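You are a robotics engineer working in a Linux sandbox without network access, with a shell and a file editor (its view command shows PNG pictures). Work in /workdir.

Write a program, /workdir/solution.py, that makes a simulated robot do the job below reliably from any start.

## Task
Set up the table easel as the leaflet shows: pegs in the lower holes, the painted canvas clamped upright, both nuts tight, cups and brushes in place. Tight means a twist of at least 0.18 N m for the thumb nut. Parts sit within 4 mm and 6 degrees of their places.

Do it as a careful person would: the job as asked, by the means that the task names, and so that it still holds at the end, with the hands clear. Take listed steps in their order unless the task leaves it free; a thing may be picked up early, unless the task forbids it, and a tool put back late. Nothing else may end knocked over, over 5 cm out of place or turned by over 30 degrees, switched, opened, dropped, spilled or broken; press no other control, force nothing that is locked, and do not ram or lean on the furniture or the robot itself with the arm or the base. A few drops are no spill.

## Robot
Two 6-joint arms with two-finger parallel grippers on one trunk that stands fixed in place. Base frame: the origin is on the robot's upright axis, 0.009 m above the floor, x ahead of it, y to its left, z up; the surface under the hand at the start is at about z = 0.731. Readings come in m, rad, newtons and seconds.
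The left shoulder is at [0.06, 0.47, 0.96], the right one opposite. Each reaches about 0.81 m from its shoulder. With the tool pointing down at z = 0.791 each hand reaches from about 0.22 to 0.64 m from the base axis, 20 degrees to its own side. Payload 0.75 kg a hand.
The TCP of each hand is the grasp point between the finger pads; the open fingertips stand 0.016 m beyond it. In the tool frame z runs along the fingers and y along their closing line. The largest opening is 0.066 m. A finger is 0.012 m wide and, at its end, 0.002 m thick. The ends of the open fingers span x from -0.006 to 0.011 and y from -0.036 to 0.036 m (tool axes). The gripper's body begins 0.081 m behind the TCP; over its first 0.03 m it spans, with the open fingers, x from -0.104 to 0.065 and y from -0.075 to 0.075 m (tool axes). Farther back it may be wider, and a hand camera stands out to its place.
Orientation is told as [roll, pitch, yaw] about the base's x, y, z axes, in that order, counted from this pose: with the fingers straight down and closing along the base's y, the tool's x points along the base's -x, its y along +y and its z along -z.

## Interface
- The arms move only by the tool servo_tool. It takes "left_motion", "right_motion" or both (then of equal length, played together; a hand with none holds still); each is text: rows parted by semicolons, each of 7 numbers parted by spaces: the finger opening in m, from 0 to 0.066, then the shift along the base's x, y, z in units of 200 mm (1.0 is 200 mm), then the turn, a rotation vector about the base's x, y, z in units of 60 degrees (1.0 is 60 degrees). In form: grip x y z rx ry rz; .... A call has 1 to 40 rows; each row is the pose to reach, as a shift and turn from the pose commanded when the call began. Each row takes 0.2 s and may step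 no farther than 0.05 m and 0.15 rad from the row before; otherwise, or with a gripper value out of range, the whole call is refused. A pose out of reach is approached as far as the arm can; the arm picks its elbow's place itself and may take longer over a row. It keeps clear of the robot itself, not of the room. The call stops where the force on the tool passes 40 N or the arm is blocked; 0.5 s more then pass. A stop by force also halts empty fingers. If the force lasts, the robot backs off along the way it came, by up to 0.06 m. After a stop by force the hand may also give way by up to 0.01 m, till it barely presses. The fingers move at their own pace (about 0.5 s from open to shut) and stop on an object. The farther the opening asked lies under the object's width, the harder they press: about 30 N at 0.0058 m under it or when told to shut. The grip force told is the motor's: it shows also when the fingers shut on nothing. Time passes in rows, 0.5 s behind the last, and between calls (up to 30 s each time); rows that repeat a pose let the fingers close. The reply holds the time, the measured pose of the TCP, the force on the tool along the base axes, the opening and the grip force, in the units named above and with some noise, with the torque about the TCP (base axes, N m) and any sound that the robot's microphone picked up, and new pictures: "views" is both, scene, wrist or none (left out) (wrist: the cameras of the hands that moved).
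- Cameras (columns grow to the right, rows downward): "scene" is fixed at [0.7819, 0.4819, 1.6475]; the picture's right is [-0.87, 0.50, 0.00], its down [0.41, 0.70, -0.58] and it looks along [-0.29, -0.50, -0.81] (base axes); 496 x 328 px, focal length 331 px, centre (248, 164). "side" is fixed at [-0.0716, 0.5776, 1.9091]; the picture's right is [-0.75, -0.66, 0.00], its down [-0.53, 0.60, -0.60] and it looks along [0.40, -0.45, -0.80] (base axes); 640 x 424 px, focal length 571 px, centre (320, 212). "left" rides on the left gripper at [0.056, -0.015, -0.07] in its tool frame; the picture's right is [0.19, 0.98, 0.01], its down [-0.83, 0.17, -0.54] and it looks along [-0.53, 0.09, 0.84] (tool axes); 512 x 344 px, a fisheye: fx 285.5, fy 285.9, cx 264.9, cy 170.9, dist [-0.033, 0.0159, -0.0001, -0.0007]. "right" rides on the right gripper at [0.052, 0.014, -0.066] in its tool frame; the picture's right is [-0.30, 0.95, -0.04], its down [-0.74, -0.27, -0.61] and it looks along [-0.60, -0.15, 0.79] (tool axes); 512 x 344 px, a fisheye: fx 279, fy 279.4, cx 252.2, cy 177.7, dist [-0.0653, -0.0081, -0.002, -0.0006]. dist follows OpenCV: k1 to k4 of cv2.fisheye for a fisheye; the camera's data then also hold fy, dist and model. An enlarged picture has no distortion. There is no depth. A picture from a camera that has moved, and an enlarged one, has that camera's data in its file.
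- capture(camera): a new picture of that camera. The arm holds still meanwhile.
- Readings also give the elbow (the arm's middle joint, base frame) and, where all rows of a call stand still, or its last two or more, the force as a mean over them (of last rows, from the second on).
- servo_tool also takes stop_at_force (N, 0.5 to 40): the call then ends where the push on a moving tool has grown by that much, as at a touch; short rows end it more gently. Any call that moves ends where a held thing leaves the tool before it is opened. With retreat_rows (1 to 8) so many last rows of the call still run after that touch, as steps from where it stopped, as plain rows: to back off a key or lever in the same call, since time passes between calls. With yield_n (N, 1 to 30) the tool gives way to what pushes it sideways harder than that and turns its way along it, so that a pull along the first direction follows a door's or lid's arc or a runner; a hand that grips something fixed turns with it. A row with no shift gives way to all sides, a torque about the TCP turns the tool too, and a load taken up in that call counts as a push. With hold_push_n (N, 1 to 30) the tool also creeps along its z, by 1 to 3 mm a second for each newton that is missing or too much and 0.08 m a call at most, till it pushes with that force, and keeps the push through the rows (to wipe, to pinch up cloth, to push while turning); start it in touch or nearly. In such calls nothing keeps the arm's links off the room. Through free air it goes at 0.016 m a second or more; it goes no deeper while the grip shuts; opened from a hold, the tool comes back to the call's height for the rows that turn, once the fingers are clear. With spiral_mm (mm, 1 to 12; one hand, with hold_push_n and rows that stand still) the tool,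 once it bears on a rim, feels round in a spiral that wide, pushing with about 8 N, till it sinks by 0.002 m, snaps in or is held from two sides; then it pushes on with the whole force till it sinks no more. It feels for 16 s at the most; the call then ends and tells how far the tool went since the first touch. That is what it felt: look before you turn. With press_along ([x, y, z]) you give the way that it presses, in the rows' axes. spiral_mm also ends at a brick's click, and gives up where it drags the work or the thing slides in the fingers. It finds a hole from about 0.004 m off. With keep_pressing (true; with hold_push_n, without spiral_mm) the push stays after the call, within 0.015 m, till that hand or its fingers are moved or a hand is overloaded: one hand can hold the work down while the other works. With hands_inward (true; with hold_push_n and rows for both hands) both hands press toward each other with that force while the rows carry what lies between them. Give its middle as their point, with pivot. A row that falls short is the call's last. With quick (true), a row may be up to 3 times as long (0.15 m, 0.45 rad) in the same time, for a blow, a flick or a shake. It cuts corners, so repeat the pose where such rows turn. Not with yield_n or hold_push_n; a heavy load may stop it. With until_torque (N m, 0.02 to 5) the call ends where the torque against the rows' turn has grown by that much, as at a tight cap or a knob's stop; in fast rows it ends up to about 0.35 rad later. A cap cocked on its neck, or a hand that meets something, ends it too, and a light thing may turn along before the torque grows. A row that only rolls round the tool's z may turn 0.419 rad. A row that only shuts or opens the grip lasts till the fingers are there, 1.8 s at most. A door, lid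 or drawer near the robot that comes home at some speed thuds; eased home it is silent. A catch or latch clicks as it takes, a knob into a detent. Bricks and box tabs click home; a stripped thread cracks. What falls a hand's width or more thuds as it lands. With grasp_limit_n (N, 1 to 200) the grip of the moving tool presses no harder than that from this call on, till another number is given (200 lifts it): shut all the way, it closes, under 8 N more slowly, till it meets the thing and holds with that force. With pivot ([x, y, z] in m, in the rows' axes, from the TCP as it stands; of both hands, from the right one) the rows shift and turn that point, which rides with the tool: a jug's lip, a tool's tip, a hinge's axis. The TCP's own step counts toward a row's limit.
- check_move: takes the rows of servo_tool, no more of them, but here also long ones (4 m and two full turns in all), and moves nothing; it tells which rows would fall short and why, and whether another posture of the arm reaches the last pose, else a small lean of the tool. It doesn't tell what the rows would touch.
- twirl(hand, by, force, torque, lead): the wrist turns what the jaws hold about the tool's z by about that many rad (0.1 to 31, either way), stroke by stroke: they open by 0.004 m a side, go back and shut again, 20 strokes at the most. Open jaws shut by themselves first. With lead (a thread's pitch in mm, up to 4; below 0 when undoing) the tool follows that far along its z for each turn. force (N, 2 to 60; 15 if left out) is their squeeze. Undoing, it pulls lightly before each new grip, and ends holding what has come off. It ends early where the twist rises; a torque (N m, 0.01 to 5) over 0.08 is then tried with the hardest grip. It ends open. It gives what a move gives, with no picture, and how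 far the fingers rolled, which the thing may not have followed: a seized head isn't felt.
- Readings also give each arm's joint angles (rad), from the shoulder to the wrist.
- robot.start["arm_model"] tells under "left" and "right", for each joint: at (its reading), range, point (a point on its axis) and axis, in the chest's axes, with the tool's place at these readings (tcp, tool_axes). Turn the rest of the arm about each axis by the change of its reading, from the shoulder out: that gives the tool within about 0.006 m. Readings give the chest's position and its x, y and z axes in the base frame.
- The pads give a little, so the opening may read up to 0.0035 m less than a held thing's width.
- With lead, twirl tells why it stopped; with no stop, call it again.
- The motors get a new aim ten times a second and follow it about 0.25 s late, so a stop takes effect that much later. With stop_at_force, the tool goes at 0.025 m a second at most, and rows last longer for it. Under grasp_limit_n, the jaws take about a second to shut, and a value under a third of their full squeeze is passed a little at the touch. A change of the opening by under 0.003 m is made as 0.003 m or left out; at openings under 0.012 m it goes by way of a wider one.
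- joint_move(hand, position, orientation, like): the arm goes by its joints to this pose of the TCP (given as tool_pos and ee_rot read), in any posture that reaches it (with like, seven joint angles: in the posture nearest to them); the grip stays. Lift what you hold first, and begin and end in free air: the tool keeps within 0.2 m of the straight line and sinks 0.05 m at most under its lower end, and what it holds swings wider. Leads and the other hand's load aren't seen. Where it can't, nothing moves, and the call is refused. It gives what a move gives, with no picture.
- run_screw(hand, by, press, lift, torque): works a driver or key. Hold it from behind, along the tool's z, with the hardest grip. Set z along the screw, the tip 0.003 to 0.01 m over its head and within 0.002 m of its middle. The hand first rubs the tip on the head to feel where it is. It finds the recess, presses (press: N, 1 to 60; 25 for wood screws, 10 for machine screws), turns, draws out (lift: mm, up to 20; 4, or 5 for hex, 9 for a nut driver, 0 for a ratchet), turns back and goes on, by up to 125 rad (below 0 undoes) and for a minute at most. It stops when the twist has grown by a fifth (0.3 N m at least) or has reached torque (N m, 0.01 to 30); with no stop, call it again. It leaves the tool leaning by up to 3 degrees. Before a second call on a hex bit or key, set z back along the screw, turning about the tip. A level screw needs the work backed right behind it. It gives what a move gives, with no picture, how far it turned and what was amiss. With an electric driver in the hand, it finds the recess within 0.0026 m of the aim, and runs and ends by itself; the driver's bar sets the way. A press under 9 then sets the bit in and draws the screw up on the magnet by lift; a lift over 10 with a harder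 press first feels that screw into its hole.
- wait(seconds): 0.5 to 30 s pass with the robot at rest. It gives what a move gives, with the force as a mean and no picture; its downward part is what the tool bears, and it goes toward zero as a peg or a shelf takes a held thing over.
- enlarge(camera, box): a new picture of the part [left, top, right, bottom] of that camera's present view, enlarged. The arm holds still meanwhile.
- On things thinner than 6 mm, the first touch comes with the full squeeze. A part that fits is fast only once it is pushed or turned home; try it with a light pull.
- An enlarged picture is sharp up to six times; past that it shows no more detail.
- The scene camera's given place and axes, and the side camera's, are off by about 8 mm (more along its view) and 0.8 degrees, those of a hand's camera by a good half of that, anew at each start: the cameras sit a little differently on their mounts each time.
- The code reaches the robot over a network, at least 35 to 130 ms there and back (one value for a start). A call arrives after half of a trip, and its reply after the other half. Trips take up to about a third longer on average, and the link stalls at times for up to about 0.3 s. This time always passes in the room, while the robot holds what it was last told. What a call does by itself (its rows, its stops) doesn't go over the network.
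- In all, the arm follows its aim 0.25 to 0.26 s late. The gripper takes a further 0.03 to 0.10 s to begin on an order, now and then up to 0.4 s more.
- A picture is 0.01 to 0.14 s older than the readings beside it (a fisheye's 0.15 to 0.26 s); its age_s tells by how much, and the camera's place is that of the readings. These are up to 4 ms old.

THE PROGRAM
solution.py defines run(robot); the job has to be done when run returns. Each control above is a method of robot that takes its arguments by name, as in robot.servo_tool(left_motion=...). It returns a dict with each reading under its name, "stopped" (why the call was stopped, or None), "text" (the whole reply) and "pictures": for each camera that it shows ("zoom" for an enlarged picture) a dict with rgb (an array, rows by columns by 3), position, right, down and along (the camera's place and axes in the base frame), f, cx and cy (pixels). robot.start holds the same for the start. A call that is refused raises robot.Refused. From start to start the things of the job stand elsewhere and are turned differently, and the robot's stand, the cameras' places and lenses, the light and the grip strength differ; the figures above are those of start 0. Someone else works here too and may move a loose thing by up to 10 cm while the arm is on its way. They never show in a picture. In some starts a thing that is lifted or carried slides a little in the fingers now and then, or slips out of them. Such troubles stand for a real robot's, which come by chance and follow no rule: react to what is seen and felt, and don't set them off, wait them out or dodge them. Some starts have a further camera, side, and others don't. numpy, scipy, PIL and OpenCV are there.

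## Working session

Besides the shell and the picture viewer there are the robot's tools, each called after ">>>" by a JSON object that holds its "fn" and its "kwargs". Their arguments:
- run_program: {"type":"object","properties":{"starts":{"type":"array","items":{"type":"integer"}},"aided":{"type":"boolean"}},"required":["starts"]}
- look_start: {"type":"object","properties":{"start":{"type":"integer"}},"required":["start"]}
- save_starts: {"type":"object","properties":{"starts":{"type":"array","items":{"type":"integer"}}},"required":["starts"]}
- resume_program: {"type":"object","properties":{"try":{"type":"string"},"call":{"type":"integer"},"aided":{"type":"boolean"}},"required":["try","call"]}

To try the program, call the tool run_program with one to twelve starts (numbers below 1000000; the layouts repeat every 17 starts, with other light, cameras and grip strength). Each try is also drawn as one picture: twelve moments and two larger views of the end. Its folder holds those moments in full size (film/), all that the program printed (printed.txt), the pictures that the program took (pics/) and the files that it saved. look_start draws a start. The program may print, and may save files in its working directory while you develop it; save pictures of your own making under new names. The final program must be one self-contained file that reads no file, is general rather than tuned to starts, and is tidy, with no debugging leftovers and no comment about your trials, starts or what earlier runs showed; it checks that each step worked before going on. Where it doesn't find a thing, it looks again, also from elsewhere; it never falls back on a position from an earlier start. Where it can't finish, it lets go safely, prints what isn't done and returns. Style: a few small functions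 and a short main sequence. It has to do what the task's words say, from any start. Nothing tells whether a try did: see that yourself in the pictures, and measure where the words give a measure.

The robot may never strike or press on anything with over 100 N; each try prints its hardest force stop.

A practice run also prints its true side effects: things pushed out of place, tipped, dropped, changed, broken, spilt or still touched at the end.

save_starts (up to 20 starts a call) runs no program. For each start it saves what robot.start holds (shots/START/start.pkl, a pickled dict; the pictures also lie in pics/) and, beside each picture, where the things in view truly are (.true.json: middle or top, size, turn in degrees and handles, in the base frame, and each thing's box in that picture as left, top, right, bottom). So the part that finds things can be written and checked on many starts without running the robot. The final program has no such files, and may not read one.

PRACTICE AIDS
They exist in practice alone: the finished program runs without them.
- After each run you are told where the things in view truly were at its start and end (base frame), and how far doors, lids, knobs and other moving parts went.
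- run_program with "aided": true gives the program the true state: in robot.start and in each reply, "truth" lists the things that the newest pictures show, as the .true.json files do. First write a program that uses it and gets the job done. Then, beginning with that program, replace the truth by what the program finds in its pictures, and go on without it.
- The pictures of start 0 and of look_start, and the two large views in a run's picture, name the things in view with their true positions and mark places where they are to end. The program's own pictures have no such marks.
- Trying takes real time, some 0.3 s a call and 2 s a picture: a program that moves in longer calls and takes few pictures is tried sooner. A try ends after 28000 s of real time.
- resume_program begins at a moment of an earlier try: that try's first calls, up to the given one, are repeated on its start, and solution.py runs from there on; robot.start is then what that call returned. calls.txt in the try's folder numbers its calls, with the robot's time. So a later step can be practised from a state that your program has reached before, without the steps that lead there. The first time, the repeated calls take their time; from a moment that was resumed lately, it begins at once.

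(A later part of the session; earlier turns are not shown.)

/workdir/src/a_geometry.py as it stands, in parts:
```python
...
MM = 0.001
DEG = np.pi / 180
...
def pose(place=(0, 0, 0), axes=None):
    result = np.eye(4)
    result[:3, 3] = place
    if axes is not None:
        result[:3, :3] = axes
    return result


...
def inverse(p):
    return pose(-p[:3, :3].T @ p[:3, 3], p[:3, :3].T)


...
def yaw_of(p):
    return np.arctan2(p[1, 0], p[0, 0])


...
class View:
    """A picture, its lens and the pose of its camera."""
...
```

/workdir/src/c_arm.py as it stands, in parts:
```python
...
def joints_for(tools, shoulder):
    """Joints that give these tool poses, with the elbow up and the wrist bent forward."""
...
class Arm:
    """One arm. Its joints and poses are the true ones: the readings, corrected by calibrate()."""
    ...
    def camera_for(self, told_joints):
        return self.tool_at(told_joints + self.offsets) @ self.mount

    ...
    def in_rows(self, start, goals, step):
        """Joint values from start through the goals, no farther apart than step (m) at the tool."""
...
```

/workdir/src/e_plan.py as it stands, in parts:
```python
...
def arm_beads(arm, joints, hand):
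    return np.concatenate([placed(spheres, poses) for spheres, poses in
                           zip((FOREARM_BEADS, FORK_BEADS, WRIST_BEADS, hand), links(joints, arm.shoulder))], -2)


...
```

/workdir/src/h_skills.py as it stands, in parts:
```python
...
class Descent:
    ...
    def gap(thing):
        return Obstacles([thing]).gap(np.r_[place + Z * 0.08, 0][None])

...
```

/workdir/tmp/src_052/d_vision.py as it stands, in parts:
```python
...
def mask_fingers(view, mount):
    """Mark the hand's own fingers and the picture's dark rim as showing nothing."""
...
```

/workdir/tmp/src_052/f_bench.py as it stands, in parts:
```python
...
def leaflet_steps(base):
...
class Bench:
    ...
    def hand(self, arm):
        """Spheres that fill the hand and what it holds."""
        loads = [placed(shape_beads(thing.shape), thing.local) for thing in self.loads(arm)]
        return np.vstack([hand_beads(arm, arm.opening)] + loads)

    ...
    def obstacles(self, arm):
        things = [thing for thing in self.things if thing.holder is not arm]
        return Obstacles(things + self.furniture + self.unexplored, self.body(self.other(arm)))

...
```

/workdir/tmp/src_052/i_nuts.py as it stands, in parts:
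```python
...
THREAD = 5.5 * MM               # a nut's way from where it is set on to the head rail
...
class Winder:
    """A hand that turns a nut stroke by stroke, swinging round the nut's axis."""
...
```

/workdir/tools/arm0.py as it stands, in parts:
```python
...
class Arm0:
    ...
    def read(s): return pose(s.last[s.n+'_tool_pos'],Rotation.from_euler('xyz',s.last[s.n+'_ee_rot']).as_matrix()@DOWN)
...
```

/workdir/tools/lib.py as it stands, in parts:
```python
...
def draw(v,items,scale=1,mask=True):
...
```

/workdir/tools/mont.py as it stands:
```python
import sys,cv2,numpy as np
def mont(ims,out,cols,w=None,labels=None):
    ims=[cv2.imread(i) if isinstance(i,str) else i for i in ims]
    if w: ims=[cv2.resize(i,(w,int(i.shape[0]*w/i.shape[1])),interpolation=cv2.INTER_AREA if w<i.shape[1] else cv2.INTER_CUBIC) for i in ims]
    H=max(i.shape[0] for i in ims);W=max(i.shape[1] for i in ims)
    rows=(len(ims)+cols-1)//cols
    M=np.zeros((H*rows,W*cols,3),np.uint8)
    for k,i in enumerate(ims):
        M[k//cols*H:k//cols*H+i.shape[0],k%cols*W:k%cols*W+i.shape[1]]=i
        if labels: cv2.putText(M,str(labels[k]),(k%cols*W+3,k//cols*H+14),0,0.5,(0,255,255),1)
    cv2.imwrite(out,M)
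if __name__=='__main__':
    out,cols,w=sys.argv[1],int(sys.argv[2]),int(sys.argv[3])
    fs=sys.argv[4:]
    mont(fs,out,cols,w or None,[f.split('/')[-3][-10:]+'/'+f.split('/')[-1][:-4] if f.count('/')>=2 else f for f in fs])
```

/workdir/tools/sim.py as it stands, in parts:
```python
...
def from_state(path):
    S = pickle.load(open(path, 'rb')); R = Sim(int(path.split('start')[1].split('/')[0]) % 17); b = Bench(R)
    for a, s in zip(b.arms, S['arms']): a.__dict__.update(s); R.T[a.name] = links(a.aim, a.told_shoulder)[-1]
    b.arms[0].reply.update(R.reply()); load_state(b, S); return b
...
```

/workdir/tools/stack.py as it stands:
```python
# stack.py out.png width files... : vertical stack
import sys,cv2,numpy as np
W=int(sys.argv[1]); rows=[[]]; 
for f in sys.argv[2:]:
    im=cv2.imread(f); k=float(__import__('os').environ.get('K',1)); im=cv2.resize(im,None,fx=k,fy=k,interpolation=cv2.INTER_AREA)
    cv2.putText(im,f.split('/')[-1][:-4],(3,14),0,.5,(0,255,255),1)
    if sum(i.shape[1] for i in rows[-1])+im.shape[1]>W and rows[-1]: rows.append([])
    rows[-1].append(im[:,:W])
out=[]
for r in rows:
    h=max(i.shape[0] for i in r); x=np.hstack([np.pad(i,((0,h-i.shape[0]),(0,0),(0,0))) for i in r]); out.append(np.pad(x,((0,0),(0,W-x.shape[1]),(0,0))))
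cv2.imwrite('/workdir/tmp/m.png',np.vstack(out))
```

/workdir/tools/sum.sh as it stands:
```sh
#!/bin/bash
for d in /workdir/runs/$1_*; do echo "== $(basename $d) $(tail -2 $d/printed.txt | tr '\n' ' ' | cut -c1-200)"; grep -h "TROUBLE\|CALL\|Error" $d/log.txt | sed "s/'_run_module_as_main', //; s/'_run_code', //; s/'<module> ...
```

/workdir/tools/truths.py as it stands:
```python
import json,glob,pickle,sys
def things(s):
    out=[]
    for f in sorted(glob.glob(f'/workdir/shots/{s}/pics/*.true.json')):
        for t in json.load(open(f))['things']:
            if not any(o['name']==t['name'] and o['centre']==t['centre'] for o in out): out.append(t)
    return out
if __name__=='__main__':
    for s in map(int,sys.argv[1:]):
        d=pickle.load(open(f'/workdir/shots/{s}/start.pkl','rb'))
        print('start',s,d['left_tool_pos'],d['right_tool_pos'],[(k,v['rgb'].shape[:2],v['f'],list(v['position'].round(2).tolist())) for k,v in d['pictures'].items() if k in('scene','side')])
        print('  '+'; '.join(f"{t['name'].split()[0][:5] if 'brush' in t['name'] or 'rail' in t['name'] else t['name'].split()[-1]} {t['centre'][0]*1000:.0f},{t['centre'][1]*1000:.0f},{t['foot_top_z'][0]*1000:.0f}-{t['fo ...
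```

>>> {"fn": "run_program", "kwargs": {"starts": [51,53,54,55,57,59,61,64]}}

```text
start 51: the program ran to its end; ended at 2524 s after 1414 calls; force stops 0; side effects: none; picture: runs/053_start51/film.png
truly, at the start (base frame, m): easel base middle [0.469, -0.031, 0.768], turned -83.0 degrees; easel upright middle [0.635, 0.056, 0.854], turned 87.0 degrees; rest peg middle [0.364, -0.325, 0.754], turned -155.0 degrees; easel upright middle [0.603, -0.083, 0.854], turned 98.0 degrees; rest peg middle [0.355, 0.012, 0.754], turned 116.0 degrees; cross rail middle [0.375, 0.284, 0.744], turned 65.0 degrees; picture ledge middle [0.467, 0.24, 0.747], turned 76.0 degrees; top clamp middle [0.567, 0.263, 0.747], turned -106.0 degrees; head rail middle [0.663, 0.224, 0.743], turned -98.0 degrees; painted canvas middle [0.623, -0.319, 0.787], turned 87.0 degrees; dipper cup middle [0.415, -0.284, 0.756], turned 107.0 degrees; dipper cup middle [0.499, -0.517, 0.75], turned -92.0 degrees; blue stencil brush middle [0.53, -0.293, 0.797], turned -135.0 degrees; green stencil brush middle [0.514, -0.401, 0.792], turned -108.0 degrees; yellow stencil brush middle [0.503, -0.238, 0.787], turned -61.0 degrees; thumb nut middle [0.336, -0.142, 0.744], turned -28.0 degrees
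truly, at the end (base frame, m): easel base middle [0.47, -0.031, 0.768], turned -82.0 degrees; easel upright middle [0.478, 0.031, 0.877], turned 97.0 degrees; rest peg middle [0.475, -0.09, 0.82], turned -84.0 degrees; easel upright middle [0.494, -0.087, 0.877], turned 97.0 degrees; rest peg middle [0.452, 0.026, 0.82], turned -78.0 degrees; cross rail middle [0.473, -0.031, 0.803], turned -82.0 degrees; picture ledge middle [0.469, -0.031, 0.836], turned -82.0 degrees; top clamp middle [0.491, -0.028, 0.941], turned -82.0 degrees; head rail middle [0.505, -0.026, 0.976], turned -82.0 degrees; painted canvas middle [0.473, -0.031, 0.89], turned -82.0 degrees; dipper cup middle [0.419, 0.086, 0.764], turned 144.0 degrees; dipper cup middle [0.489, 0.095, 0.764], turned -77.0 degrees; blue stencil brush middle [0.532, -0.15, 0.805], turned -106.0 degrees; green stencil brush middle [0.486, -0.155, 0.8], turned -66.0 degrees; yellow stencil brush middle [0.441, -0.161, 0.795], turned 37.0 degrees; thumb nut middle [0.499, 0.033, 0.989], turned -104.0 degrees
fitted 16 [1414 t2524 cpu189] MB 484

start 53: the program ran to its end; ended at 2877 s after 1545 calls; force stops 0; side effects: none; picture: runs/053_start53/film.png
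truly, at the start (base frame, m): easel base middle [0.408, 0.069, 0.767], turned -87.0 degrees; easel upright middle [0.566, 0.175, 0.854], turned 94.0 degrees; rest peg middle [0.553, -0.152, 0.753], turned -166.0 degrees; easel upright middle [0.576, 0.035, 0.854], turned -89.0 degrees; rest peg middle [0.312, -0.053, 0.753], turned 40.0 degrees; cross rail middle [0.257, 0.412, 0.743], turned -89.0 degrees; picture ledge middle [0.383, 0.35, 0.747], turned 87.0 degrees; top clamp middle [0.476, 0.368, 0.746], turned 81.0 degrees; head rail middle [0.576, 0.388, 0.742], turned 62.0 degrees; painted canvas middle [0.601, -0.199, 0.786], turned 94.0 degrees; dipper cup middle [0.318, -0.275, 0.755], turned 47.0 degrees; dipper cup middle [0.355, -0.318, 0.755], turned 149.0 degrees; blue stencil brush middle [0.491, -0.295, 0.797], turned -172.0 degrees; green stencil brush middle [0.493, -0.167, 0.792], turned 110.0 degrees; yellow stencil brush middle [0.501, -0.205, 0.787], turned 105.0 degrees; thumb nut middle [0.587, -0.3, 0.744], turned -1.0 degrees
truly, at the end (base frame, m): easel base middle [0.411, 0.069, 0.767], turned -88.0 degrees; easel upright middle [0.425, 0.129, 0.877], turned 92.0 degrees; rest peg middle [0.41, 0.009, 0.819], turned 91.0 degrees; easel upright middle [0.429, 0.01, 0.877], turned -88.0 degrees; rest peg middle [0.394, 0.129, 0.816], turned -81.0 degrees; cross rail middle [0.414, 0.069, 0.802], turned -88.0 degrees; picture ledge middle [0.409, 0.069, 0.834], turned -87.0 degrees; top clamp middle [0.432, 0.07, 0.939], turned -87.0 degrees; head rail middle [0.447, 0.071, 0.975], turned -88.0 degrees; painted canvas middle [0.413, 0.07, 0.888], turned -87.0 degrees; dipper cup middle [0.372, 0.19, 0.763], turned 53.0 degrees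; dipper cup middle [0.441, 0.192, 0.763], turned -136.0 degrees; blue stencil brush middle [0.462, -0.055, 0.805], turned -41.0 degrees; green stencil brush middle [0.416, -0.056, 0.8], turned -136.0 degrees; yellow stencil brush middle [0.37, -0.058, 0.795], turned 85.0 degrees; thumb nut middle [0.45, 0.012, 0.989], turned 6.0 degrees
fitted 16 [1545 t2876 cpu222] MB 471

start 54: the program ran to its end; ended at 2616 s after 1468 calls; force stops 0; side effects: none; picture: runs/053_start54/film.png
truly, at the start (base frame, m): easel base middle [0.416, -0.03, 0.783], turned -93.0 degrees; easel upright middle [0.598, 0.081, 0.869], turned 85.0 degrees; rest peg middle [0.305, -0.033, 0.768], turned 102.0 degrees; easel upright middle [0.587, -0.059, 0.869], turned 85.0 degrees; rest peg middle [0.286, -0.228, 0.768], turned 96.0 degrees; cross rail middle [0.341, 0.265, 0.758], turned 66.0 degrees; picture ledge middle [0.445, 0.237, 0.762], turned 100.0 degrees; top clamp middle [0.533, 0.221, 0.761], turned 83.0 degrees; head rail middle [0.617, 0.339, 0.757], turned 154.0 degrees; painted canvas middle [0.578, -0.294, 0.801], turned 85.0 degrees; dipper cup middle [0.351, -0.268, 0.77], turned -24.0 degrees; dipper cup middle [0.42, -0.451, 0.764], turned -45.0 degrees; blue stencil brush middle [0.478, -0.286, 0.812], turned -66.0 degrees; green stencil brush middle [0.483, -0.221, 0.807], turned -146.0 degrees; yellow stencil brush middle [0.451, -0.36, 0.802], turned 47.0 degrees; thumb nut middle [0.414, -0.275, 0.759], turned -113.0 degrees
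truly, at the end (base frame, m): easel base middle [0.414, -0.031, 0.783], turned -94.0 degrees; easel upright middle [0.435, 0.028, 0.892], turned 86.0 degrees; rest peg middle [0.404, 0.029, 0.83], turned 111.0 degrees; easel upright middle [0.426, -0.091, 0.892], turned 86.0 degrees; rest peg middle [0.395, -0.089, 0.83], turned 73.0 degrees; cross rail middle [0.417, -0.031, 0.818], turned -94.0 degrees; picture ledge middle [0.411, -0.031, 0.848], turned -94.0 degrees; top clamp middle [0.436, -0.032, 0.952], turned -94.0 degrees; head rail middle [0.449, -0.032, 0.991], turned 85.0 degrees; painted canvas middle [0.419, -0.033, 0.901], turned -94.0 degrees; dipper cup middle [0.388, 0.094, 0.778], turned 34.0 degrees; dipper cup middle [0.458, 0.089, 0.778], turned 152.0 degrees; blue stencil brush middle [0.451, -0.16, 0.82], turned -45.0 degrees; green stencil brush middle [0.405, -0.156, 0.815], turned -47.0 degrees; yellow stencil brush middle [0.359, -0.153, 0.81], turned 61.0 degrees; thumb nut middle [0.447, -0.093, 1.004], turned -73.0 degrees
fitted 16 [1468 t2616 cpu256] MB 452

start 55: the program ran to its end; ended at 1811 s after 1000 calls; force stops 0; side effects: none; picture: runs/053_start55/film.png
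truly, at the start (base frame, m): easel base middle [0.417, 0.066, 0.782], turned -83.0 degrees; easel upright middle [0.565, 0.19, 0.868], turned 80.0 degrees; rest peg middle [0.324, -0.067, 0.768], turned -16.0 degrees; easel upright middle [0.586, 0.052, 0.868], turned 103.0 degrees; rest peg middle [0.464, -0.142, 0.768], turned -51.0 degrees; cross rail middle [0.275, 0.289, 0.758], turned -96.0 degrees; picture ledge middle [0.47, 0.36, 0.761], turned -69.0 degrees; top clamp middle [0.368, 0.324, 0.761], turned 86.0 degrees; head rail middle [0.581, 0.395, 0.757], turned -14.0 degrees; painted canvas middle [0.627, -0.21, 0.801], turned 95.0 degrees; dipper cup middle [0.45, -0.186, 0.77], turned -147.0 degrees; dipper cup middle [0.534, -0.34, 0.77], turned -142.0 degrees; blue stencil brush middle [0.526, -0.306, 0.811], turned 147.0 degrees; green stencil brush middle [0.526, -0.132, 0.806], turned 49.0 degrees; yellow stencil brush middle [0.508, -0.237, 0.801], turned 49.0 degrees; thumb nut middle [0.572, -0.212, 0.758], turned -111.0 degrees
truly, at the end (base frame, m): easel base middle [0.434, 0.071, 0.782], turned -88.0 degrees; easel upright middle [0.452, 0.012, 0.891], turned 92.0 degrees; rest peg middle [0.429, 0.131, 0.834], turned -128.0 degrees; easel upright middle [0.448, 0.132, 0.891], turned 92.0 degrees; rest peg middle [0.422, 0.011, 0.83], turned 115.0 degrees; cross rail middle [0.437, 0.071, 0.817], turned -88.0 degrees; picture ledge middle [0.432, 0.071, 0.849], turned -89.0 degrees; top clamp middle [0.456, 0.072, 0.954], turned -88.0 degrees; head rail middle [0.47, 0.072, 0.99], turned -88.0 degrees; painted canvas middle [0.439, 0.069, 0.902], turned -88.0 degrees; dipper cup middle [0.451, -0.186, 0.77], turned -147.0 degrees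; dipper cup middle [0.534, -0.34, 0.77], turned -142.0 degrees; blue stencil brush middle [0.526, -0.306, 0.811], turned 147.0 degrees; green stencil brush middle [0.526, -0.132, 0.806], turned 49.0 degrees; yellow stencil brush middle [0.508, -0.237, 0.801], turned 49.0 degrees; thumb nut middle [0.469, 0.132, 1.003], turned -133.0 degrees
Stopped: the fingers missed the nut. Not done: nut, nut, cup, cup, yellow brush, green brush, blue brush.
fitted 10 [1000 t1811 cpu243] MB 474

start 57: the program ran to its end; ended at 2688 s after 1468 calls; force stops 0; side effects: none; picture: runs/053_start57/film.png
truly, at the start (base frame, m): easel base middle [0.456, -0.051, 0.772], turned 78.0 degrees; easel upright middle [0.631, 0.079, 0.858], turned 86.0 degrees; rest peg middle [0.535, -0.26, 0.757], turned 90.0 degrees; easel upright middle [0.619, -0.06, 0.858], turned 85.0 degrees; rest peg middle [0.369, -0.223, 0.757], turned 99.0 degrees; cross rail middle [0.361, 0.251, 0.747], turned 84.0 degrees; picture ledge middle [0.451, 0.269, 0.751], turned 78.0 degrees; top clamp middle [0.555, 0.27, 0.75], turned -82.0 degrees; head rail middle [0.644, 0.275, 0.746], turned 91.0 degrees; painted canvas middle [0.609, -0.295, 0.79], turned 85.0 degrees; dipper cup middle [0.419, -0.25, 0.76], turned -107.0 degrees; dipper cup middle [0.458, -0.471, 0.754], turned -64.0 degrees; blue stencil brush middle [0.5, -0.326, 0.801], turned 17.0 degrees; green stencil brush middle [0.509, -0.287, 0.796], turned -66.0 degrees; yellow stencil brush middle [0.515, -0.222, 0.791], turned -64.0 degrees; thumb nut middle [0.619, -0.404, 0.748], turned -27.0 degrees
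truly, at the end (base frame, m): easel base middle [0.454, -0.048, 0.772], turned 78.0 degrees; easel upright middle [0.451, 0.014, 0.881], turned 78.0 degrees; easel upright middle [0.426, -0.103, 0.881], turned 78.0 degrees; rest peg middle [0.455, -0.11, 0.821], turned 60.0 degrees; cross rail middle [0.451, -0.048, 0.807], turned 78.0 degrees; picture ledge middle [0.457, -0.048, 0.837], turned 78.0 degrees; top clamp middle [0.433, -0.044, 0.941], turned 78.0 degrees; head rail middle [0.419, -0.04, 0.98], turned 78.0 degrees; painted canvas middle [0.451, -0.045, 0.89], turned 78.0 degrees; dipper cup middle [0.463, -0.174, 0.768], turned -180.0 degrees; dipper cup middle [0.395, -0.159, 0.768], turned -155.0 degrees; blue stencil brush middle [0.435, 0.085, 0.809], turned -23.0 degrees; green stencil brush middle [0.481, 0.075, 0.804], turned 37.0 degrees; yellow stencil brush middle [0.526, 0.066, 0.799], turned -72.0 degrees; thumb nut middle [0.43, 0.018, 0.993], turned 57.0 degrees; thumb nut middle [0.406, -0.098, 0.993], turned 15.0 degrees
fitted 16 [1468 t2688 cpu247] MB 463

start 59: the program ran to its end; ended at 2432 s after 1347 calls; force stops 0; side effects: none; picture: runs/053_start59/film.png
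truly, at the start (base frame, m): easel base middle [0.424, -0.158, 0.781], turned -72.0 degrees; easel upright middle [0.576, -0.032, 0.867], turned 87.0 degrees; rest peg middle [0.284, -0.07, 0.767], turned -51.0 degrees; easel upright middle [0.569, -0.172, 0.867], turned -96.0 degrees; rest peg middle [0.499, -0.415, 0.767], turned -54.0 degrees; cross rail middle [0.302, 0.176, 0.757], turned 86.0 degrees; picture ledge middle [0.425, 0.164, 0.76], turned 81.0 degrees; top clamp middle [0.517, 0.159, 0.76], turned -82.0 degrees; head rail middle [0.595, 0.209, 0.756], turned 132.0 degrees; painted canvas middle [0.568, -0.407, 0.8], turned 87.0 degrees; dipper cup middle [0.285, -0.118, 0.769], turned 32.0 degrees; dipper cup middle [0.367, -0.482, 0.769], turned -72.0 degrees; blue stencil brush middle [0.468, -0.402, 0.81], turned 85.0 degrees; green stencil brush middle [0.449, -0.33, 0.805], turned -77.0 degrees; yellow stencil brush middle [0.465, -0.467, 0.8], turned -9.0 degrees; thumb nut middle [0.285, -0.283, 0.757], turned -3.0 degrees
truly, at the end (base frame, m): easel base middle [0.425, -0.16, 0.781], turned -72.0 degrees; easel upright middle [0.422, -0.098, 0.89], turned 108.0 degrees; rest peg middle [0.392, -0.108, 0.829], turned 86.0 degrees; easel upright middle [0.459, -0.212, 0.89], turned -72.0 degrees; rest peg middle [0.429, -0.221, 0.829], turned -128.0 degrees; cross rail middle [0.427, -0.16, 0.816], turned 108.0 degrees; picture ledge middle [0.422, -0.161, 0.846], turned -72.0 degrees; top clamp middle [0.445, -0.154, 0.951], turned -72.0 degrees; head rail middle [0.458, -0.148, 0.989], turned 108.0 degrees; painted canvas middle [0.428, -0.158, 0.899], turned -72.0 degrees; dipper cup middle [0.354, -0.055, 0.777], turned 8.0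 degrees; dipper cup middle [0.42, -0.033, 0.777], turned 137.0 degrees; blue stencil brush middle [0.507, -0.265, 0.818], turned 132.0 degrees; green stencil brush middle [0.463, -0.28, 0.813], turned -110.0 degrees; yellow stencil brush middle [0.42, -0.294, 0.808], turned -82.0 degrees; thumb nut middle [0.441, -0.092, 1.003], turned 142.0 degrees
fitted 16 [1347 t2432 cpu161] MB 436

start 61: the program ran to its end; ended at 2594 s after 1415 calls; force stops 0; side effects: none; picture: runs/053_start61/film.png
truly, at the start (base frame, m): easel base middle [0.416, -0.008, 0.771], turned -88.0 degrees; easel upright middle [0.581, 0.099, 0.857], turned -84.0 degrees; rest peg middle [0.493, -0.237, 0.757], turned 52.0 degrees; easel upright middle [0.569, -0.037, 0.857], turned 100.0 degrees; rest peg middle [0.306, -0.231, 0.751], turned -9.0 degrees; cross rail middle [0.305, 0.254, 0.747], turned -93.0 degrees; picture ledge middle [0.487, 0.246, 0.75], turned 110.0 degrees; top clamp middle [0.377, 0.248, 0.75], turned -93.0 degrees; head rail middle [0.562, 0.278, 0.746], turned 96.0 degrees; painted canvas middle [0.631, -0.273, 0.79], turned 96.0 degrees; dipper cup middle [0.444, -0.286, 0.759], turned -112.0 degrees; dipper cup middle [0.586, -0.357, 0.759], turned -108.0 degrees; blue stencil brush middle [0.539, -0.348, 0.8], turned 111.0 degrees; green stencil brush middle [0.527, -0.308, 0.795], turned 158.0 degrees; yellow stencil brush middle [0.525, -0.219, 0.79], turned 69.0 degrees; thumb nut middle [0.325, -0.333, 0.745], turned -5.0 degrees
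truly, at the end (base frame, m): easel base middle [0.415, -0.006, 0.771], turned -88.0 degrees; easel upright middle [0.429, 0.054, 0.88], turned -88.0 degrees; rest peg middle [0.398, 0.053, 0.818], turned -85.0 degrees; easel upright middle [0.433, -0.065, 0.88], turned 92.0 degrees; rest peg middle [0.402, -0.067, 0.819], turned 118.0 degrees; cross rail middle [0.418, -0.007, 0.806], turned -88.0 degrees; picture ledge middle [0.412, -0.007, 0.836], turned -88.0 degrees; top clamp middle [0.437, -0.005, 0.941], turned -88.0 degrees; head rail middle [0.451, -0.006, 0.979], turned 92.0 degrees; painted canvas middle [0.42, -0.006, 0.889], turned -88.0 degrees; dipper cup middle [0.376, 0.114, 0.767], turned -166.0 degrees; dipper cup middle [0.446, 0.117, 0.767], turned -165.0 degrees; blue stencil brush middle [0.465, -0.131, 0.808], turned -112.0 degrees; green stencil brush middle [0.419, -0.132, 0.803], turned -55.0 degrees; yellow stencil brush middle [0.373, -0.134, 0.798], turned -168.0 degrees; thumb nut middle [0.45, 0.054, 0.993], turned -118.0 degrees
fitted 16 [1415 t2594 cpu255] MB 472

start 64: the program ran to its end; ended at 2714 s after 1517 calls; force stops 0; side effects: none; picture: runs/053_start64/film.png
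truly, at the start (base frame, m): easel base middle [0.417, 0.055, 0.781], turned -87.0 degrees; easel upright middle [0.59, 0.172, 0.867], turned 95.0 degrees; rest peg middle [0.301, -0.315, 0.761], turned 178.0 degrees; easel upright middle [0.594, 0.032, 0.867], turned 92.0 degrees; rest peg middle [0.307, -0.031, 0.767], turned -35.0 degrees; cross rail middle [0.324, 0.426, 0.757], turned -109.0 degrees; picture ledge middle [0.39, 0.337, 0.76], turned -110.0 degrees; top clamp middle [0.489, 0.376, 0.76], turned -96.0 degrees; head rail middle [0.604, 0.392, 0.756], turned -89.0 degrees; painted canvas middle [0.611, -0.203, 0.8], turned 92.0 degrees; dipper cup middle [0.463, -0.169, 0.769], turned 134.0 degrees; dipper cup middle [0.455, -0.246, 0.769], turned -80.0 degrees; blue stencil brush middle [0.494, -0.252, 0.81], turned 154.0 degrees; green stencil brush middle [0.511, -0.206, 0.805], turned -156.0 degrees; yellow stencil brush middle [0.509, -0.141, 0.8], turned -44.0 degrees; thumb nut middle [0.552, -0.182, 0.757], turned -35.0 degrees
truly, at the end (base frame, m): easel base middle [0.416, 0.057, 0.781], turned -86.0 degrees; easel upright middle [0.428, 0.117, 0.891], turned 93.0 degrees; rest peg middle [0.417, -0.004, 0.833], turned -97.0 degrees; easel upright middle [0.436, -0.002, 0.891], turned 93.0 degrees; rest peg middle [0.398, 0.116, 0.829], turned -85.0 degrees; cross rail middle [0.419, 0.057, 0.816], turned -86.0 degrees; picture ledge middle [0.414, 0.057, 0.848], turned -86.0 degrees; top clamp middle [0.437, 0.058, 0.953], turned -86.0 degrees; head rail middle [0.451, 0.06, 0.989], turned -86.0 degrees; painted canvas middle [0.42, 0.059, 0.901], turned -86.0 degrees; dipper cup middle [0.374, 0.176, 0.777], turned 36.0 degrees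; dipper cup middle [0.444, 0.18, 0.777], turned -131.0 degrees; blue stencil brush middle [0.47, -0.066, 0.818], turned -179.0 degrees; green stencil brush middle [0.424, -0.069, 0.813], turned -21.0 degrees; yellow stencil brush middle [0.378, -0.072, 0.808], turned 69.0 degrees; thumb nut middle [0.456, -0.001, 1.003], turned -175.0 degrees
fitted 16 [1517 t2714 cpu273] MB 459
```

```bash
cd /workdir; tools/sum.sh 053 150 12; awk '/STEP 9/,0' runs/053_start55/log.txt | cut -c1-170 | head -40
```

```text
== 053_start51 fitted 16 [1414 t2524 cpu189] MB 484 
  TROUBLE [540 t948 cpu127] (the canvas is not where it should be,) [put_in, fetch, take, update]
== 053_start53 fitted 16 [1545 t2876 cpu222] MB 471 
  TROUBLE [161 t345 cpu80] (the upright sticks,) [put_in, set_down, run]
  TROUBLE [1201 t2334 cpu198] (the cup does not sit right,) [put_in, confirm]
== 053_start54 fitted 16 [1468 t2616 cpu256] MB 452 
  TROUBLE [205 t392 cpu89] (the upright is not where it should be,) [put_in, fetch, take, update]
  TROUBLE [393 t670 cpu105] (the peg sticks,) [put_in, set_down, run]
== 053_start55 Stopped: the fingers missed the nut. Not done: nut, nut, cup, cup, yellow brush, green brush, blue brush. fitted 10 [1000 t1811 cpu243] MB 474 
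  TROUBLE [134 t290 cpu81] (the upright is not where it should be,) [put_in, fetch, take, update]
CALL 285 servo_tool [stopped in row 5 (left hand): the held thing left the tool; the commanded pose is now the measured one]
  TROUBLE [286 t506 cpu93] (the cross rail has slipped from the fingers,) [put_in, fetch, take, check_hold]
  TROUBLE [416 t717 cpu115] (the peg is not where it should be,) [put_in, set_down, line_up, update]
CALL 599 servo_tool [stopped in row 5 (right hand): the held thing left the tool; the commanded pose is now the measured one]
  TROUBLE [600 t999 cpu133] (the canvas has slipped from the fingers,) [put_in, fetch, take, check_hold]
  TROUBLE [661 t1136 cpu208] (the canvas is not where it should be,) [put_in, fetch, take, update]
  TROUBLE [998 t1806 cpu243] (the fingers missed the nut,) [tighten, wind, stroke]
== 053_start57 fitted 16 [1468 t2688 cpu247] MB 463 
CALL 1075 servo_tool [stopped in row 7 (right hand): the held thing left the tool; the commanded pose is now the measured one]
  TROUBLE [1076 t2016 cpu167] (the cup has slipped from the fingers,) [put_in, fetch, take, check_hold]
== 053_start59 fitted 16 [1347 t2432 cpu161] MB 436 
  TROUBLE [128 t276 cpu77] (the upright is not where it should be,) [put_in, fetch, take, update]
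  TROUBLE [762 t1274 cpu129] (the nut sticks,) [put_in, set_down, run]
== 053_start61 fitted 16 [1415 t2594 cpu255] MB 472 
  TROUBLE [1123 t2069 cpu166] (the cup is not where it should be,) [put_in, fetch, take, update]
  TROUBLE [1136 t2090 cpu169] (the cup has gone,) [put_in, fetch, locate]
== 053_start64 fitted 16 [1517 t2714 cpu273] MB 459 
  TROUBLE [178 t349 cpu86] (the upright sticks,) [put_in, set_down, run]
CALL 659 servo_tool [heard: thud, stopped in row 9 (left hand): the held thing left the tool; the commanded pose is now the measured one]
  TROUBLE [659 t1085 cpu134] (the left arm did not get through,) [put_in, set_down, line_up, go]
  TROUBLE [1000 t1737 cpu178] (the nut sticks,) [put_in, set_down, run]
STEP 9 nut [824 t1404 cpu227]
    35 examine nut moved [ 0.   0.2  0.2  0.5 -0.6  9.7] sup 0.88 161 0.91
  plan [831 t1418 cpu231] nut 4.02 right pad [ 0.  0. 10.] z [ 0.1   0.   -0.99] y [-0. -1. -0.] ('stand', [0.09, -0.056, 0.02])
    35 take nut moved [ 0.5 -0.1 -0.4 -0.  -0.   0. ] sup 0.86 73 0.92
  plan [843 t1441 cpu235] nut 3.43 right pad [ 0.  0. 10.] z [ 0.1   0.   -0.99] y [-0. -1. -0.] ('stand', [0.09, -0.056, 0.02])
    sink [0. 0.] 0 [ 0.2 -0.   2.6] -> [0.1 0.9 0.9] [ 0.2  0.  -0.1] F [ 3. -3. 10.] w 25.8 32.9 [849 t1455 cpu236]
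    35 examine nut moved [0.3 0.1 1.  0.1 0.1 9.3] sup 0.9 139 0.94
  plan [859 t1470 cpu237] nut 0.7 left pad [ 0.  0. 10.] z [ 0.5   0.   -0.87] y [0. 1. 0.] seat
    35 take nut moved [-0.7 -0.1 -0.8 -0.   0.   0. ] sup 0.84 78 0.89
  plan [876 t1494 cpu238] nut 0.14 left pad [ 0.  0. 10.] z [ 0.5   0.   -0.87] y [0. 1. 0.] seat
    35 find_base base moved [-1.1 -1.3  0.   0.  -0.  -0. ] sup 0.85 127 0.9
    36 update_hold nut moved [-0.8  0.3  1.2  0.2 -0.2  0.1] sup 0.76 144 0.8
    register [-1.2 -0.8 -0.2]~[0.5 0.7] [-0.2  0.4 -0.6]~[0.6 0.8] [0.1 0.  0. ]~[0.9 0.9]
    37 line_up nut moved [-1.3 -0.3 -0.4  0.  -0.  -0. ] sup 0.76 149 0.78
    sink [0. 0.] 0 [0.2 0.5 6.1] -> [ 0.9 -0.3 -0.8] [-0.1 -0.3  0.1] F [3. 2. 4.] w 25.3 33.5 [910 t1545 cpu240]
    register [0. 0. 0.]~[1.9 1.9] [0. 0. 0.]~[1.9 1.9]
    38 misplacement nut moved [ 1.7 -1.1 -0.8  0.5  0.6  2.2] sup 0.9 163 0.93
  MISPLACED nut [ 1.4  1.7 -0.5] tilt 0.6
STATE n9 call 920 time 1559.2
    38 __init__ nut moved [ 9.7 -0.9  1.8  0.7  0.9  2.1] sup 0.83 70 0.89
    stroke 1 left 165 (165.0, 6) 0.12  165 [-1.3  3.7 -1. ] T 0.03 F [-5. -6. -1.] 0.0253 [932 t1586 cpu242]
    stroke 7 left 165 (165.0, 6) 0.12  165 [-1.8  2.3 -0.1] T 0.06 F [ 2.  2. 10.] 0.0253 [956 t1680 cpu242]
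    stroke 13 left 165 (165.0, 6) 0.12  164 [-0.5  0.8 -1.4] T 0.08 F [1. 2. 6.] 0.0253 [980 t1774 cpu243]
    stroke 14 left 165 (165.0, 6) 0.12 STOP 16 [ 0.4 -0.6 -0.3] T -0.16 F [-3. -3.  0.] 0.0258 [984 t1783 cpu243]
    stroke 15 left 165 (100.5, 2) 0.12 STOP 68 [ 1.2 -0.3  0.1] T 0.06 F [-5. -4. -6.] 0.0253 [989 t1790 cpu243]
    stroke 16 left 165 (100.5, 2) 0.5  100 [-3.3 -2.5  3.3] T 0.04 F [1. 0. 2.] 0.0249 [994 t1800 cpu243]
  TROUBLE [998 t1806 cpu243] ('the fingers missed the nut',) ['_run_code', '<module>', 'run', 'tighten', 'wind', 'stroke']
STATE end call 999 time 1807.0
```

```bash
cd /workdir; grep -h -B3 -A3 "not where it should be" runs/053*/log.txt | grep -v "plan\|TROUBLE" | cut -c1-120; grep -h "find_base" runs/053_start55/log.txt | cut -c1-100| awk '$(NF-2)<0.7 || 1' | tail -8; K=0.7 python tools/stack.py 1420 $(ls runs/053_start{54,55,59}/v*take_upright* runs/053_start{51,55}/v*take_canvas*)  runs/053_start55/v038*
```

```text
    21 update_hold canvas moved [-0.7 -1.3  0.3 -0.4  0.5 -0.2] sup 0.76 494 0.76
    22 take canvas moved [ 0.7  0.6  0.1  0.  -0.   0. ] sup 0.47 169 0.5
    23 update_hold canvas moved [-0.4 -0.4 -0.2  0.1  0.2  0. ] sup 0.76 475 0.74
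    23 take canvas moved [ 0.2  0.6 -0.2 -0.   0.   0. ] sup 0.92 101 0.8
--
    5 examine upright moved [ 0.1 -0.8  0.  -0.1 -0.  -2.1] sup 0.92 754 0.88
    6 take upright moved [-0.8  0.6  0.4 -0.  -0.   0. ] sup 0.46 290 0.51
    6 examine upright moved [ 0.2 -0.1 -0.4 -0.  -0.   0.5] sup 0.81 603 0.78
    7 take upright moved [-0.9  0.3  0.7  0.  -0.   0. ] sup 0.55 282 0.54
--
    0 examine upright moved [ 0.7  0.8 -0.7  0.2  0.1  2.4] sup 0.81 963 0.77
    1 take upright moved [-0.5 -0.1  0.6  0.  -0.  -0. ] sup 0.23 284 0.45
    1 examine upright moved [ 0.4  0.4  0.6  0.2 -0.1  1.2] sup 0.83 817 0.81
    1 take upright moved [-0.1  0.1  0.2 -0.   0.  -0. ] sup 0.94 241 0.83
--
    12 update_hold peg moved [ 0.5  0.3  2.5 -0.   0.3  0. ] sup 0.9 87 0.95
    register [0.  2.3 0. ]~[0.4 0.5] [ 0.3  0.1 -0.1]~[0.7 1.6] [ 0.5  2.9 -0.2]~[0.4 0.6]
    13 line_up peg moved [ 0.2  0.8 -0.  -0.   0.  -0. ] sup 0.46 85 0.5
    13 find_base base moved [-0.7 -1.7  0.  -0.   0.   0.2] sup 0.93 424 0.94
    14 update_hold peg moved [ 0.2 -0.   0.1  0.1 -1.1  0. ] sup 0.89 146 0.9
--
    23 update_hold canvas moved [ 3.3 -3.   3.3 -0.1 -0.5 -0.4] sup 0.69 418 0.66
    24 take canvas moved [-0.5  0.2 -0.6 -0.   0.  -0. ] sup 0.4 127 0.47
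    25 update_hold canvas moved [ 1.1  0.9  1.1 -0.   0.7 -0.4] sup 0.72 425 0.81
    26 take canvas moved [0.3 0.8 0.  0.  0.  0. ] sup 0.58 128 0.67
--
    0 examine upright moved [-0.4 -0.4 -0.1 -0.   0.1 -0.5] sup 0.87 584 0.8
    1 take upright moved [-0.9  0.  -0.4 -0.  -0.   0. ] sup 0.48 332 0.57
    1 examine upright moved [ 0.5 -0.6  0.2 -0.1 -0.2 -0.7] sup 0.87 501 0.8
    2 take upright moved [-0.7  0.2 -0.2  0.  -0.  -0. ] sup 0.55 294 0.57
--
    42 examine cup moved [ 1.3  2.9  0.2  5.  -1.2 -2.1] sup 0.91 140 0.95
    43 take cup moved [-0.3 -0.4 -0.2  0.  -0.  -0. ] sup 0.39 62 0.42
    44 examine cup moved [ 25.2   4.7   6.4   9.7 -22.8  12. ] sup 0.53 141 0.58
    45 examine cup moved [ -8.4 -10.    4.2 -18.2  -0.5   6.2] sup 0.54 139 0.5
    11 find_base base moved [-0.1  1.5 -0.   0.  -0.  -0. ] sup 0.93 433 0.88
    13 find_base base moved [-0.7 -1.7  0.  -0.   0.   0.2] sup 0.93 424 0.94
    16 find_base base moved [ 0.2 -0.   0.   0.  -0.  -0.1] sup 0.87 480 0.94
    19 find_base base moved [ 1.7  1.5 -0.  -0.   0.   0.3] sup 0.88 536 0.92
    26 find_base base moved [ 0.2 -0.3  0.  -0.   0.   0.1] sup 0.91 465 0.85
    29 find_base base moved [-0.8  0.6 -0.   0.  -0.  -0.1] sup 0.91 362 0.89
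    32 find_base base moved [ 0.5 -0.1  0.  -0.   0.   0.1] sup 0.93 448 0.89
    35 find_base base moved [-1.1 -1.3  0.   0.  -0.  -0. ] sup 0.85 127 0.9
```

View /workdir/tmp/m.png

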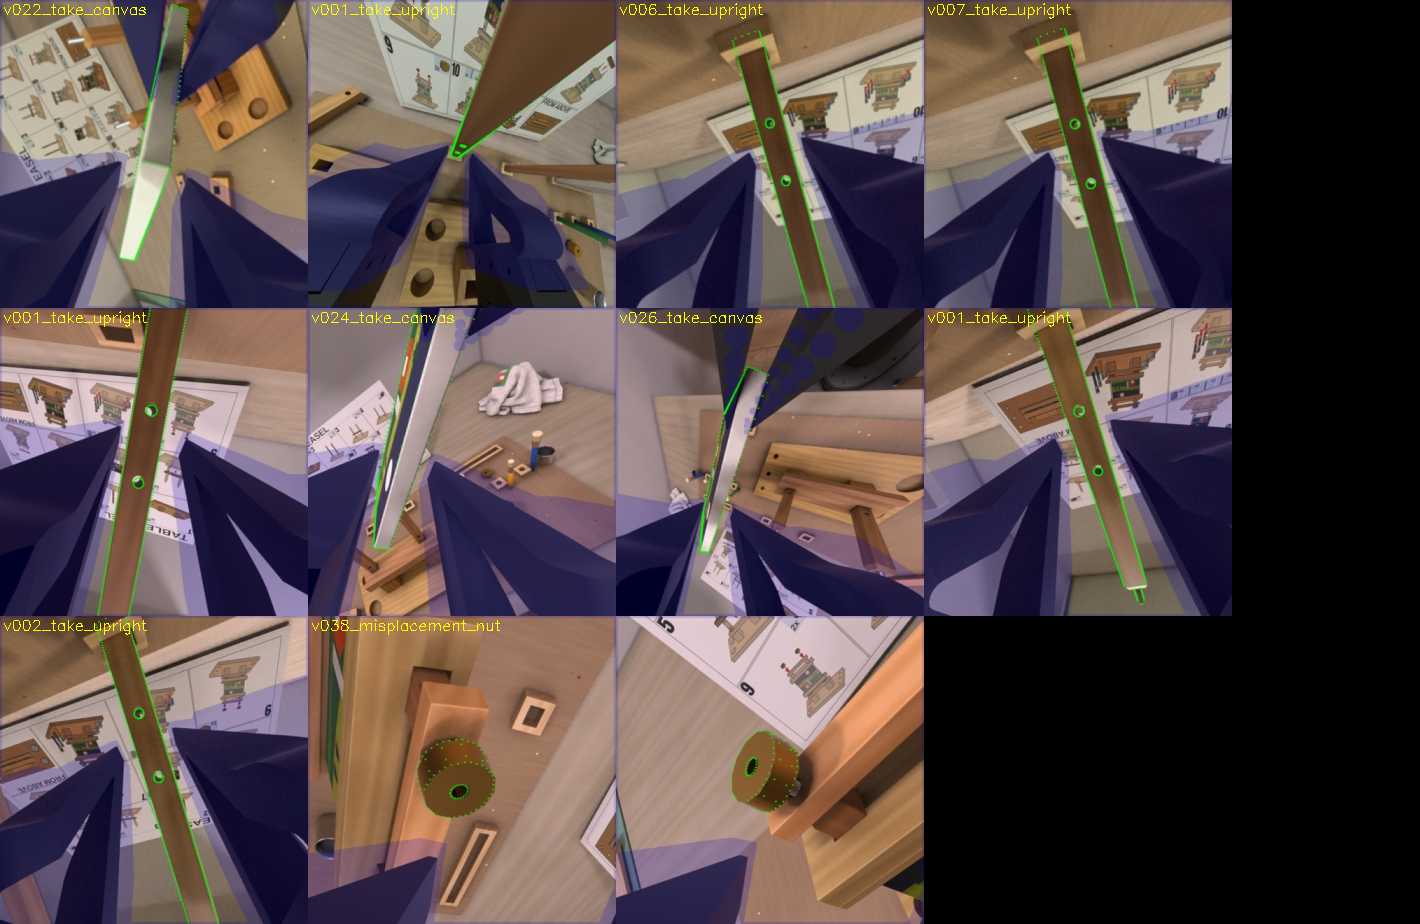

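```bash
cd /workdir; sed -n '908,934p' runs/053_start55/calls.txt | cut -c1-130; ls runs/053_start55/pics | tail -12; cat > tmp/q.py <<'EOF'
exec(open('/workdir/tools/lib.py').read())
for t in ('s0','s5','s8','s9','n9','end'):
    S=pickle.load(open(f'runs/053_start55/state_{t}.pkl','rb')); T=S['things'][0][2]; print(t,T[:3,3].round(4),round(yaw_of(T)/DEG,1))
EOF
python tmp/q.py
```

```text
908 1543.5 s joint_move
909 1544.5 s servo_tool
910 1545.3 s servo_tool
911 1546.1 s servo_tool
912 1547.2 s servo_tool
913 1549.0 s servo_tool
914 1550.8 s servo_tool
915 1551.9 s wait
916 1552.0 s enlarge
917 1556.8 s servo_tool
918 1558.2 s servo_tool
919 1559.2 s wait
920 1559.3 s enlarge
921 1565.7 s servo_tool
922 1569.3 s servo_tool
923 1570.4 s wait
924 1570.5 s enlarge
925 1571.7 s servo_tool
926 1572.7 s servo_tool
927 1573.6 s joint_move
928 1574.4 s servo_tool
929 1575.2 s joint_move
930 1578.3 s servo_tool
931 1579.5 s servo_tool
932 1585.7 s servo_tool
933 1586.7 s servo_tool
934 1592.1 s servo_tool
948_zoom.json
948_zoom.png
950_left.json
950_left.png
953_zoom.json
953_zoom.png
974_zoom.json
974_zoom.png
978_zoom.json
978_zoom.png
982_zoom.json
982_zoom.png
s0 [0.41 0.07 0.75] -82.1
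s5 [0.41 0.07 0.75] -82.2
s8 [0.41 0.07 0.75] -81.9
s9 [0.41 0.07 0.75] -81.9
n9 [0.41 0.07 0.75] -81.9
end [0.41 0.07 0.75] -81.9
```

```bash
cd /workdir; cut -c1-200 tools/lib.py; ls runs/053_start55/film; K=0.9 python tools/stack.py 1420 runs/053_start55/pics/{974,978,982}_zoom.png
```

```text
import sys,glob,pickle,os,time
sys.path[:0]=['/workdir/tools']
for _f in sorted(glob.glob('/workdir/src/*.py')): exec(compile(open(_f).read(),_f,'exec'))
from mont import mont
np.set_printoptions(precision=2,suppress=True,linewidth=190)
U6=np.repeat([MM,DEG],3)
class FakeRobot:
    def __init__(s,start): s.start=start
def fake(n=0): return FakeRobot(pickle.load(open(f'/workdir/shots/{n}/start.pkl','rb')))
def draw(v,items,scale=1,mask=True):
    im=v.rgb[...,::-1].copy()
    if mask: im[v.free==0]=im[v.free==0]*.7+(60,0,0)
    im=cv2.resize(im,None,fx=scale,fy=scale,interpolation=cv2.INTER_CUBIC)
    for sh,T in items:
        eye=carry(inverse(T),v.pose[:3,3]);p=sh.outline(eye)[0];p=p[~sh.hides(eye,p)]
        for u in v.pixels(carry(T,p)):
            if abs(u).max()<3000: cv2.circle(im,tuple(((u+.5)*scale*4-2).round().astype(int).tolist()),3,(0,255,0),-1,cv2.LINE_AA,2)
    return im
def true_pose(t): return flat_pose(*t['centre'][:2],t['foot_top_z'][0],t['yaw']*DEG)
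def unpack(d):
    v=View(dict(rgb=d['rgb'],right=X,down=Y,along=Z,position=X,f=1,cx=0,cy=0));v.pose=d['pose'];v.focus=d['focus'];v.centre=d['centre'];v.dist=d['dist'];v.opening=d['opening'];v.told_joints=d['told'];
    mask_fingers(v,d['mount']);return v
def kind_of(n): return {'easel upright':'upright','rest peg':'peg','picture ledge':'ledge','top clamp':'clamp','painted canvas':'canvas','dipper cup':'cup','thumb nut':'nut','easel base':'base'}.get(n

def run_views(d,first=0,count=16,state='end'):
    import json
    S=pickle.load(open(f'{d}/state_{state}.pkl','rb')); n=int(d.split('start')[-1]); b=Bench(fake(n)); V=[]
    for a,s in zip(b.arms,S['arms']): a.__dict__.update(s)
    b.floor=S['floor']; cams=['left']*3+['right']*8+['left']*5
    for f,c in list(zip([f for f in sorted(glob.glob(d+'/pics/*.png'),key=lambda f:int(os.path.basename(f).split('_')[0])) if '/000_' not in f],cams))[first:first+count]:
        v=View(dict(json.load(open(f[:-3]+'json')),rgb=cv2.imread(f)[...,::-1])); a=b.arms['right' in c[:12]]
        v.arm,v.opening=a,.066; v.told_joints=joints_for(v.pose@inverse(a.told_mount),a.told_shoulder); v.pose=a.camera_for(v.told_joints); mask_fingers(v,a.mount); V.append(v)
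    return b,V

def redo_survey(d):
    import json
    b=Bench(fake(int(d.split('start')[-1]))); V=[]; cams=['left']*3+['right']*8+['left']*5
    for f,c in zip([f for f in sorted(glob.glob(d+'/pics/*.png'),key=lambda f:int(os.path.basename(f).split('_')[0])) if '/000_' not in f],cams):
        v=View(dict(json.load(open(f[:-3]+'json')),rgb=cv2.imread(f)[...,::-1])); a=b.arms['right' in c[:12]]
        v.arm,v.opening=a,.066; v.told_joints=joints_for(v.pose@inverse(a.told_mount),a.told_shoulder); v.pose=a.camera_for(v.told_joints); mask_fingers(v,a.mount); V.append(v)
    fit = max((search_base(view, np.array([0.45, 0, b.floor]), 0.25, np.arange(0, 360, 3) * DEG) for view in V[:6:2]), key=lambda fit: fit.support ** 2 * min(fit.count, 600))
    b.base.pose=fit.pose
    for v in V[:6]: b.sight_base(v,.06)
    b.calibrate()
    for v in V[6:]:
        v.pose=v.arm.camera_for(v.told_joints); b.sight_base(v,.03); b.calibrate()
    return b,V
00_0s.png
01_65s.png
02_118s.png
03_177s.png
04_309s.png
05_430s.png
06_653s.png
07_904s.png
08_1118s.png
09_1307s.png
10_1609s.png
11_1811s.png
```

View /workdir/tmp/m.png

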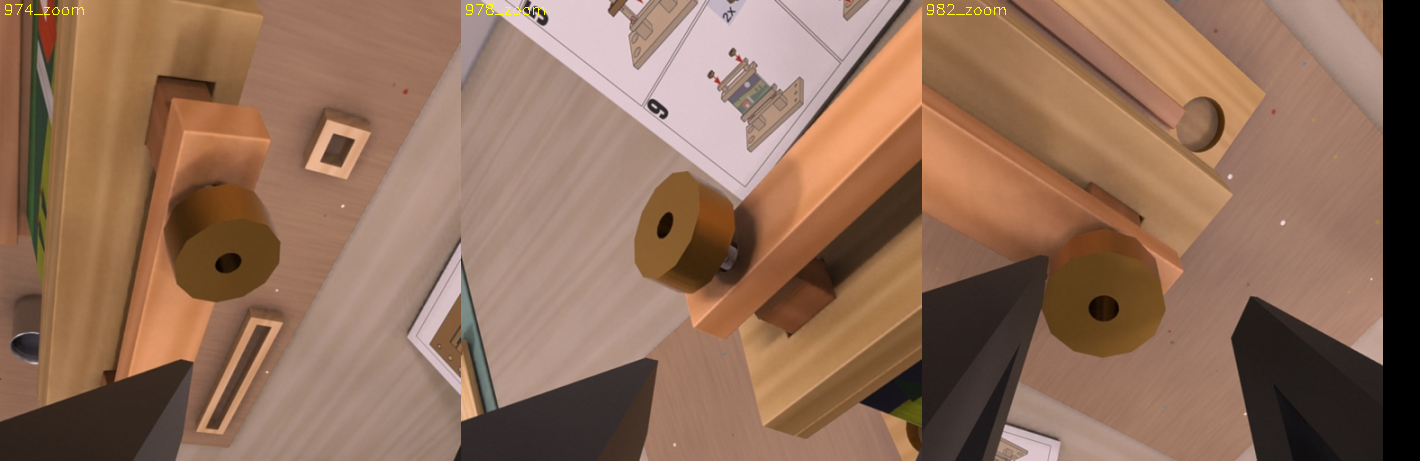

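```bash
cd /workdir; cat > tmp/q.py <<'EOF'
exec(open('/workdir/tools/sim.py').read())
import json
d='runs/053_start55'; b=from_state(d+'/state_n9.pkl'); a=b.arms[0]; ims=[]
for n in (974,978,982):
    f=f'{d}/pics/{n}_zoom.png'
    v=View(dict(json.load(open(f[:-3]+'json')),rgb=cv2.imread(f)[...,::-1])); v.opening=.038; v.told_joints=joints_for(v.pose@inverse(a.told_mount),a.told_shoulder); v.pose=a.camera_for(v.told_joints); mask_fingers(v,a.mount); print(v.told_joints)
    ims.append(draw(v,[(t.shape,t.pose) for t in b.things+[b.mat]]))
cv2.imwrite('tmp/m.png',np.hstack(ims))
S=leaflet_steps(b.base); nut=next(t for t in b.things if t.name=='nut' and t.fitted)
_tr=Arm.travel
def tr(a,path,step=.04):
    print('path',a.joints,*path,sep='\n'); rows=np.array(a.in_rows(a.joints,path,step)); print((b.obstacles(a).gap(arm_beads(a,rows,b.hand(a)))/MM).round()); return _tr(a,path,step)
Arm.travel=tr
w=Winder(b,nut,S[9].pose@pose(-Z*THREAD))
EOF
python tmp/q.py
```

```text
[-0.66  0.06  1.38 -0.05  1.23  0.69]
[-1.27  0.41  1.22  0.94  1.55  2.68]
[-0.66  0.9   0.2  -0.2   2.15 -1.29]
path
[-1.27  0.46  1.14  0.94  1.67  2.69]
[-0.88  0.66  0.55  0.13  2.04  0.25]
[-0.67  0.86  0.24 -0.15  2.15 -1.28]
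[87. 82. 78. 74. 71. 69. 66. 62. 58. 54. 51. 48. 45. 43. 41. 39. 38. 38. 37. 37. 37. 37. 34. 31. 28. 26. 24. 22. 21. 20. 19. 18. 17. 17.]
```

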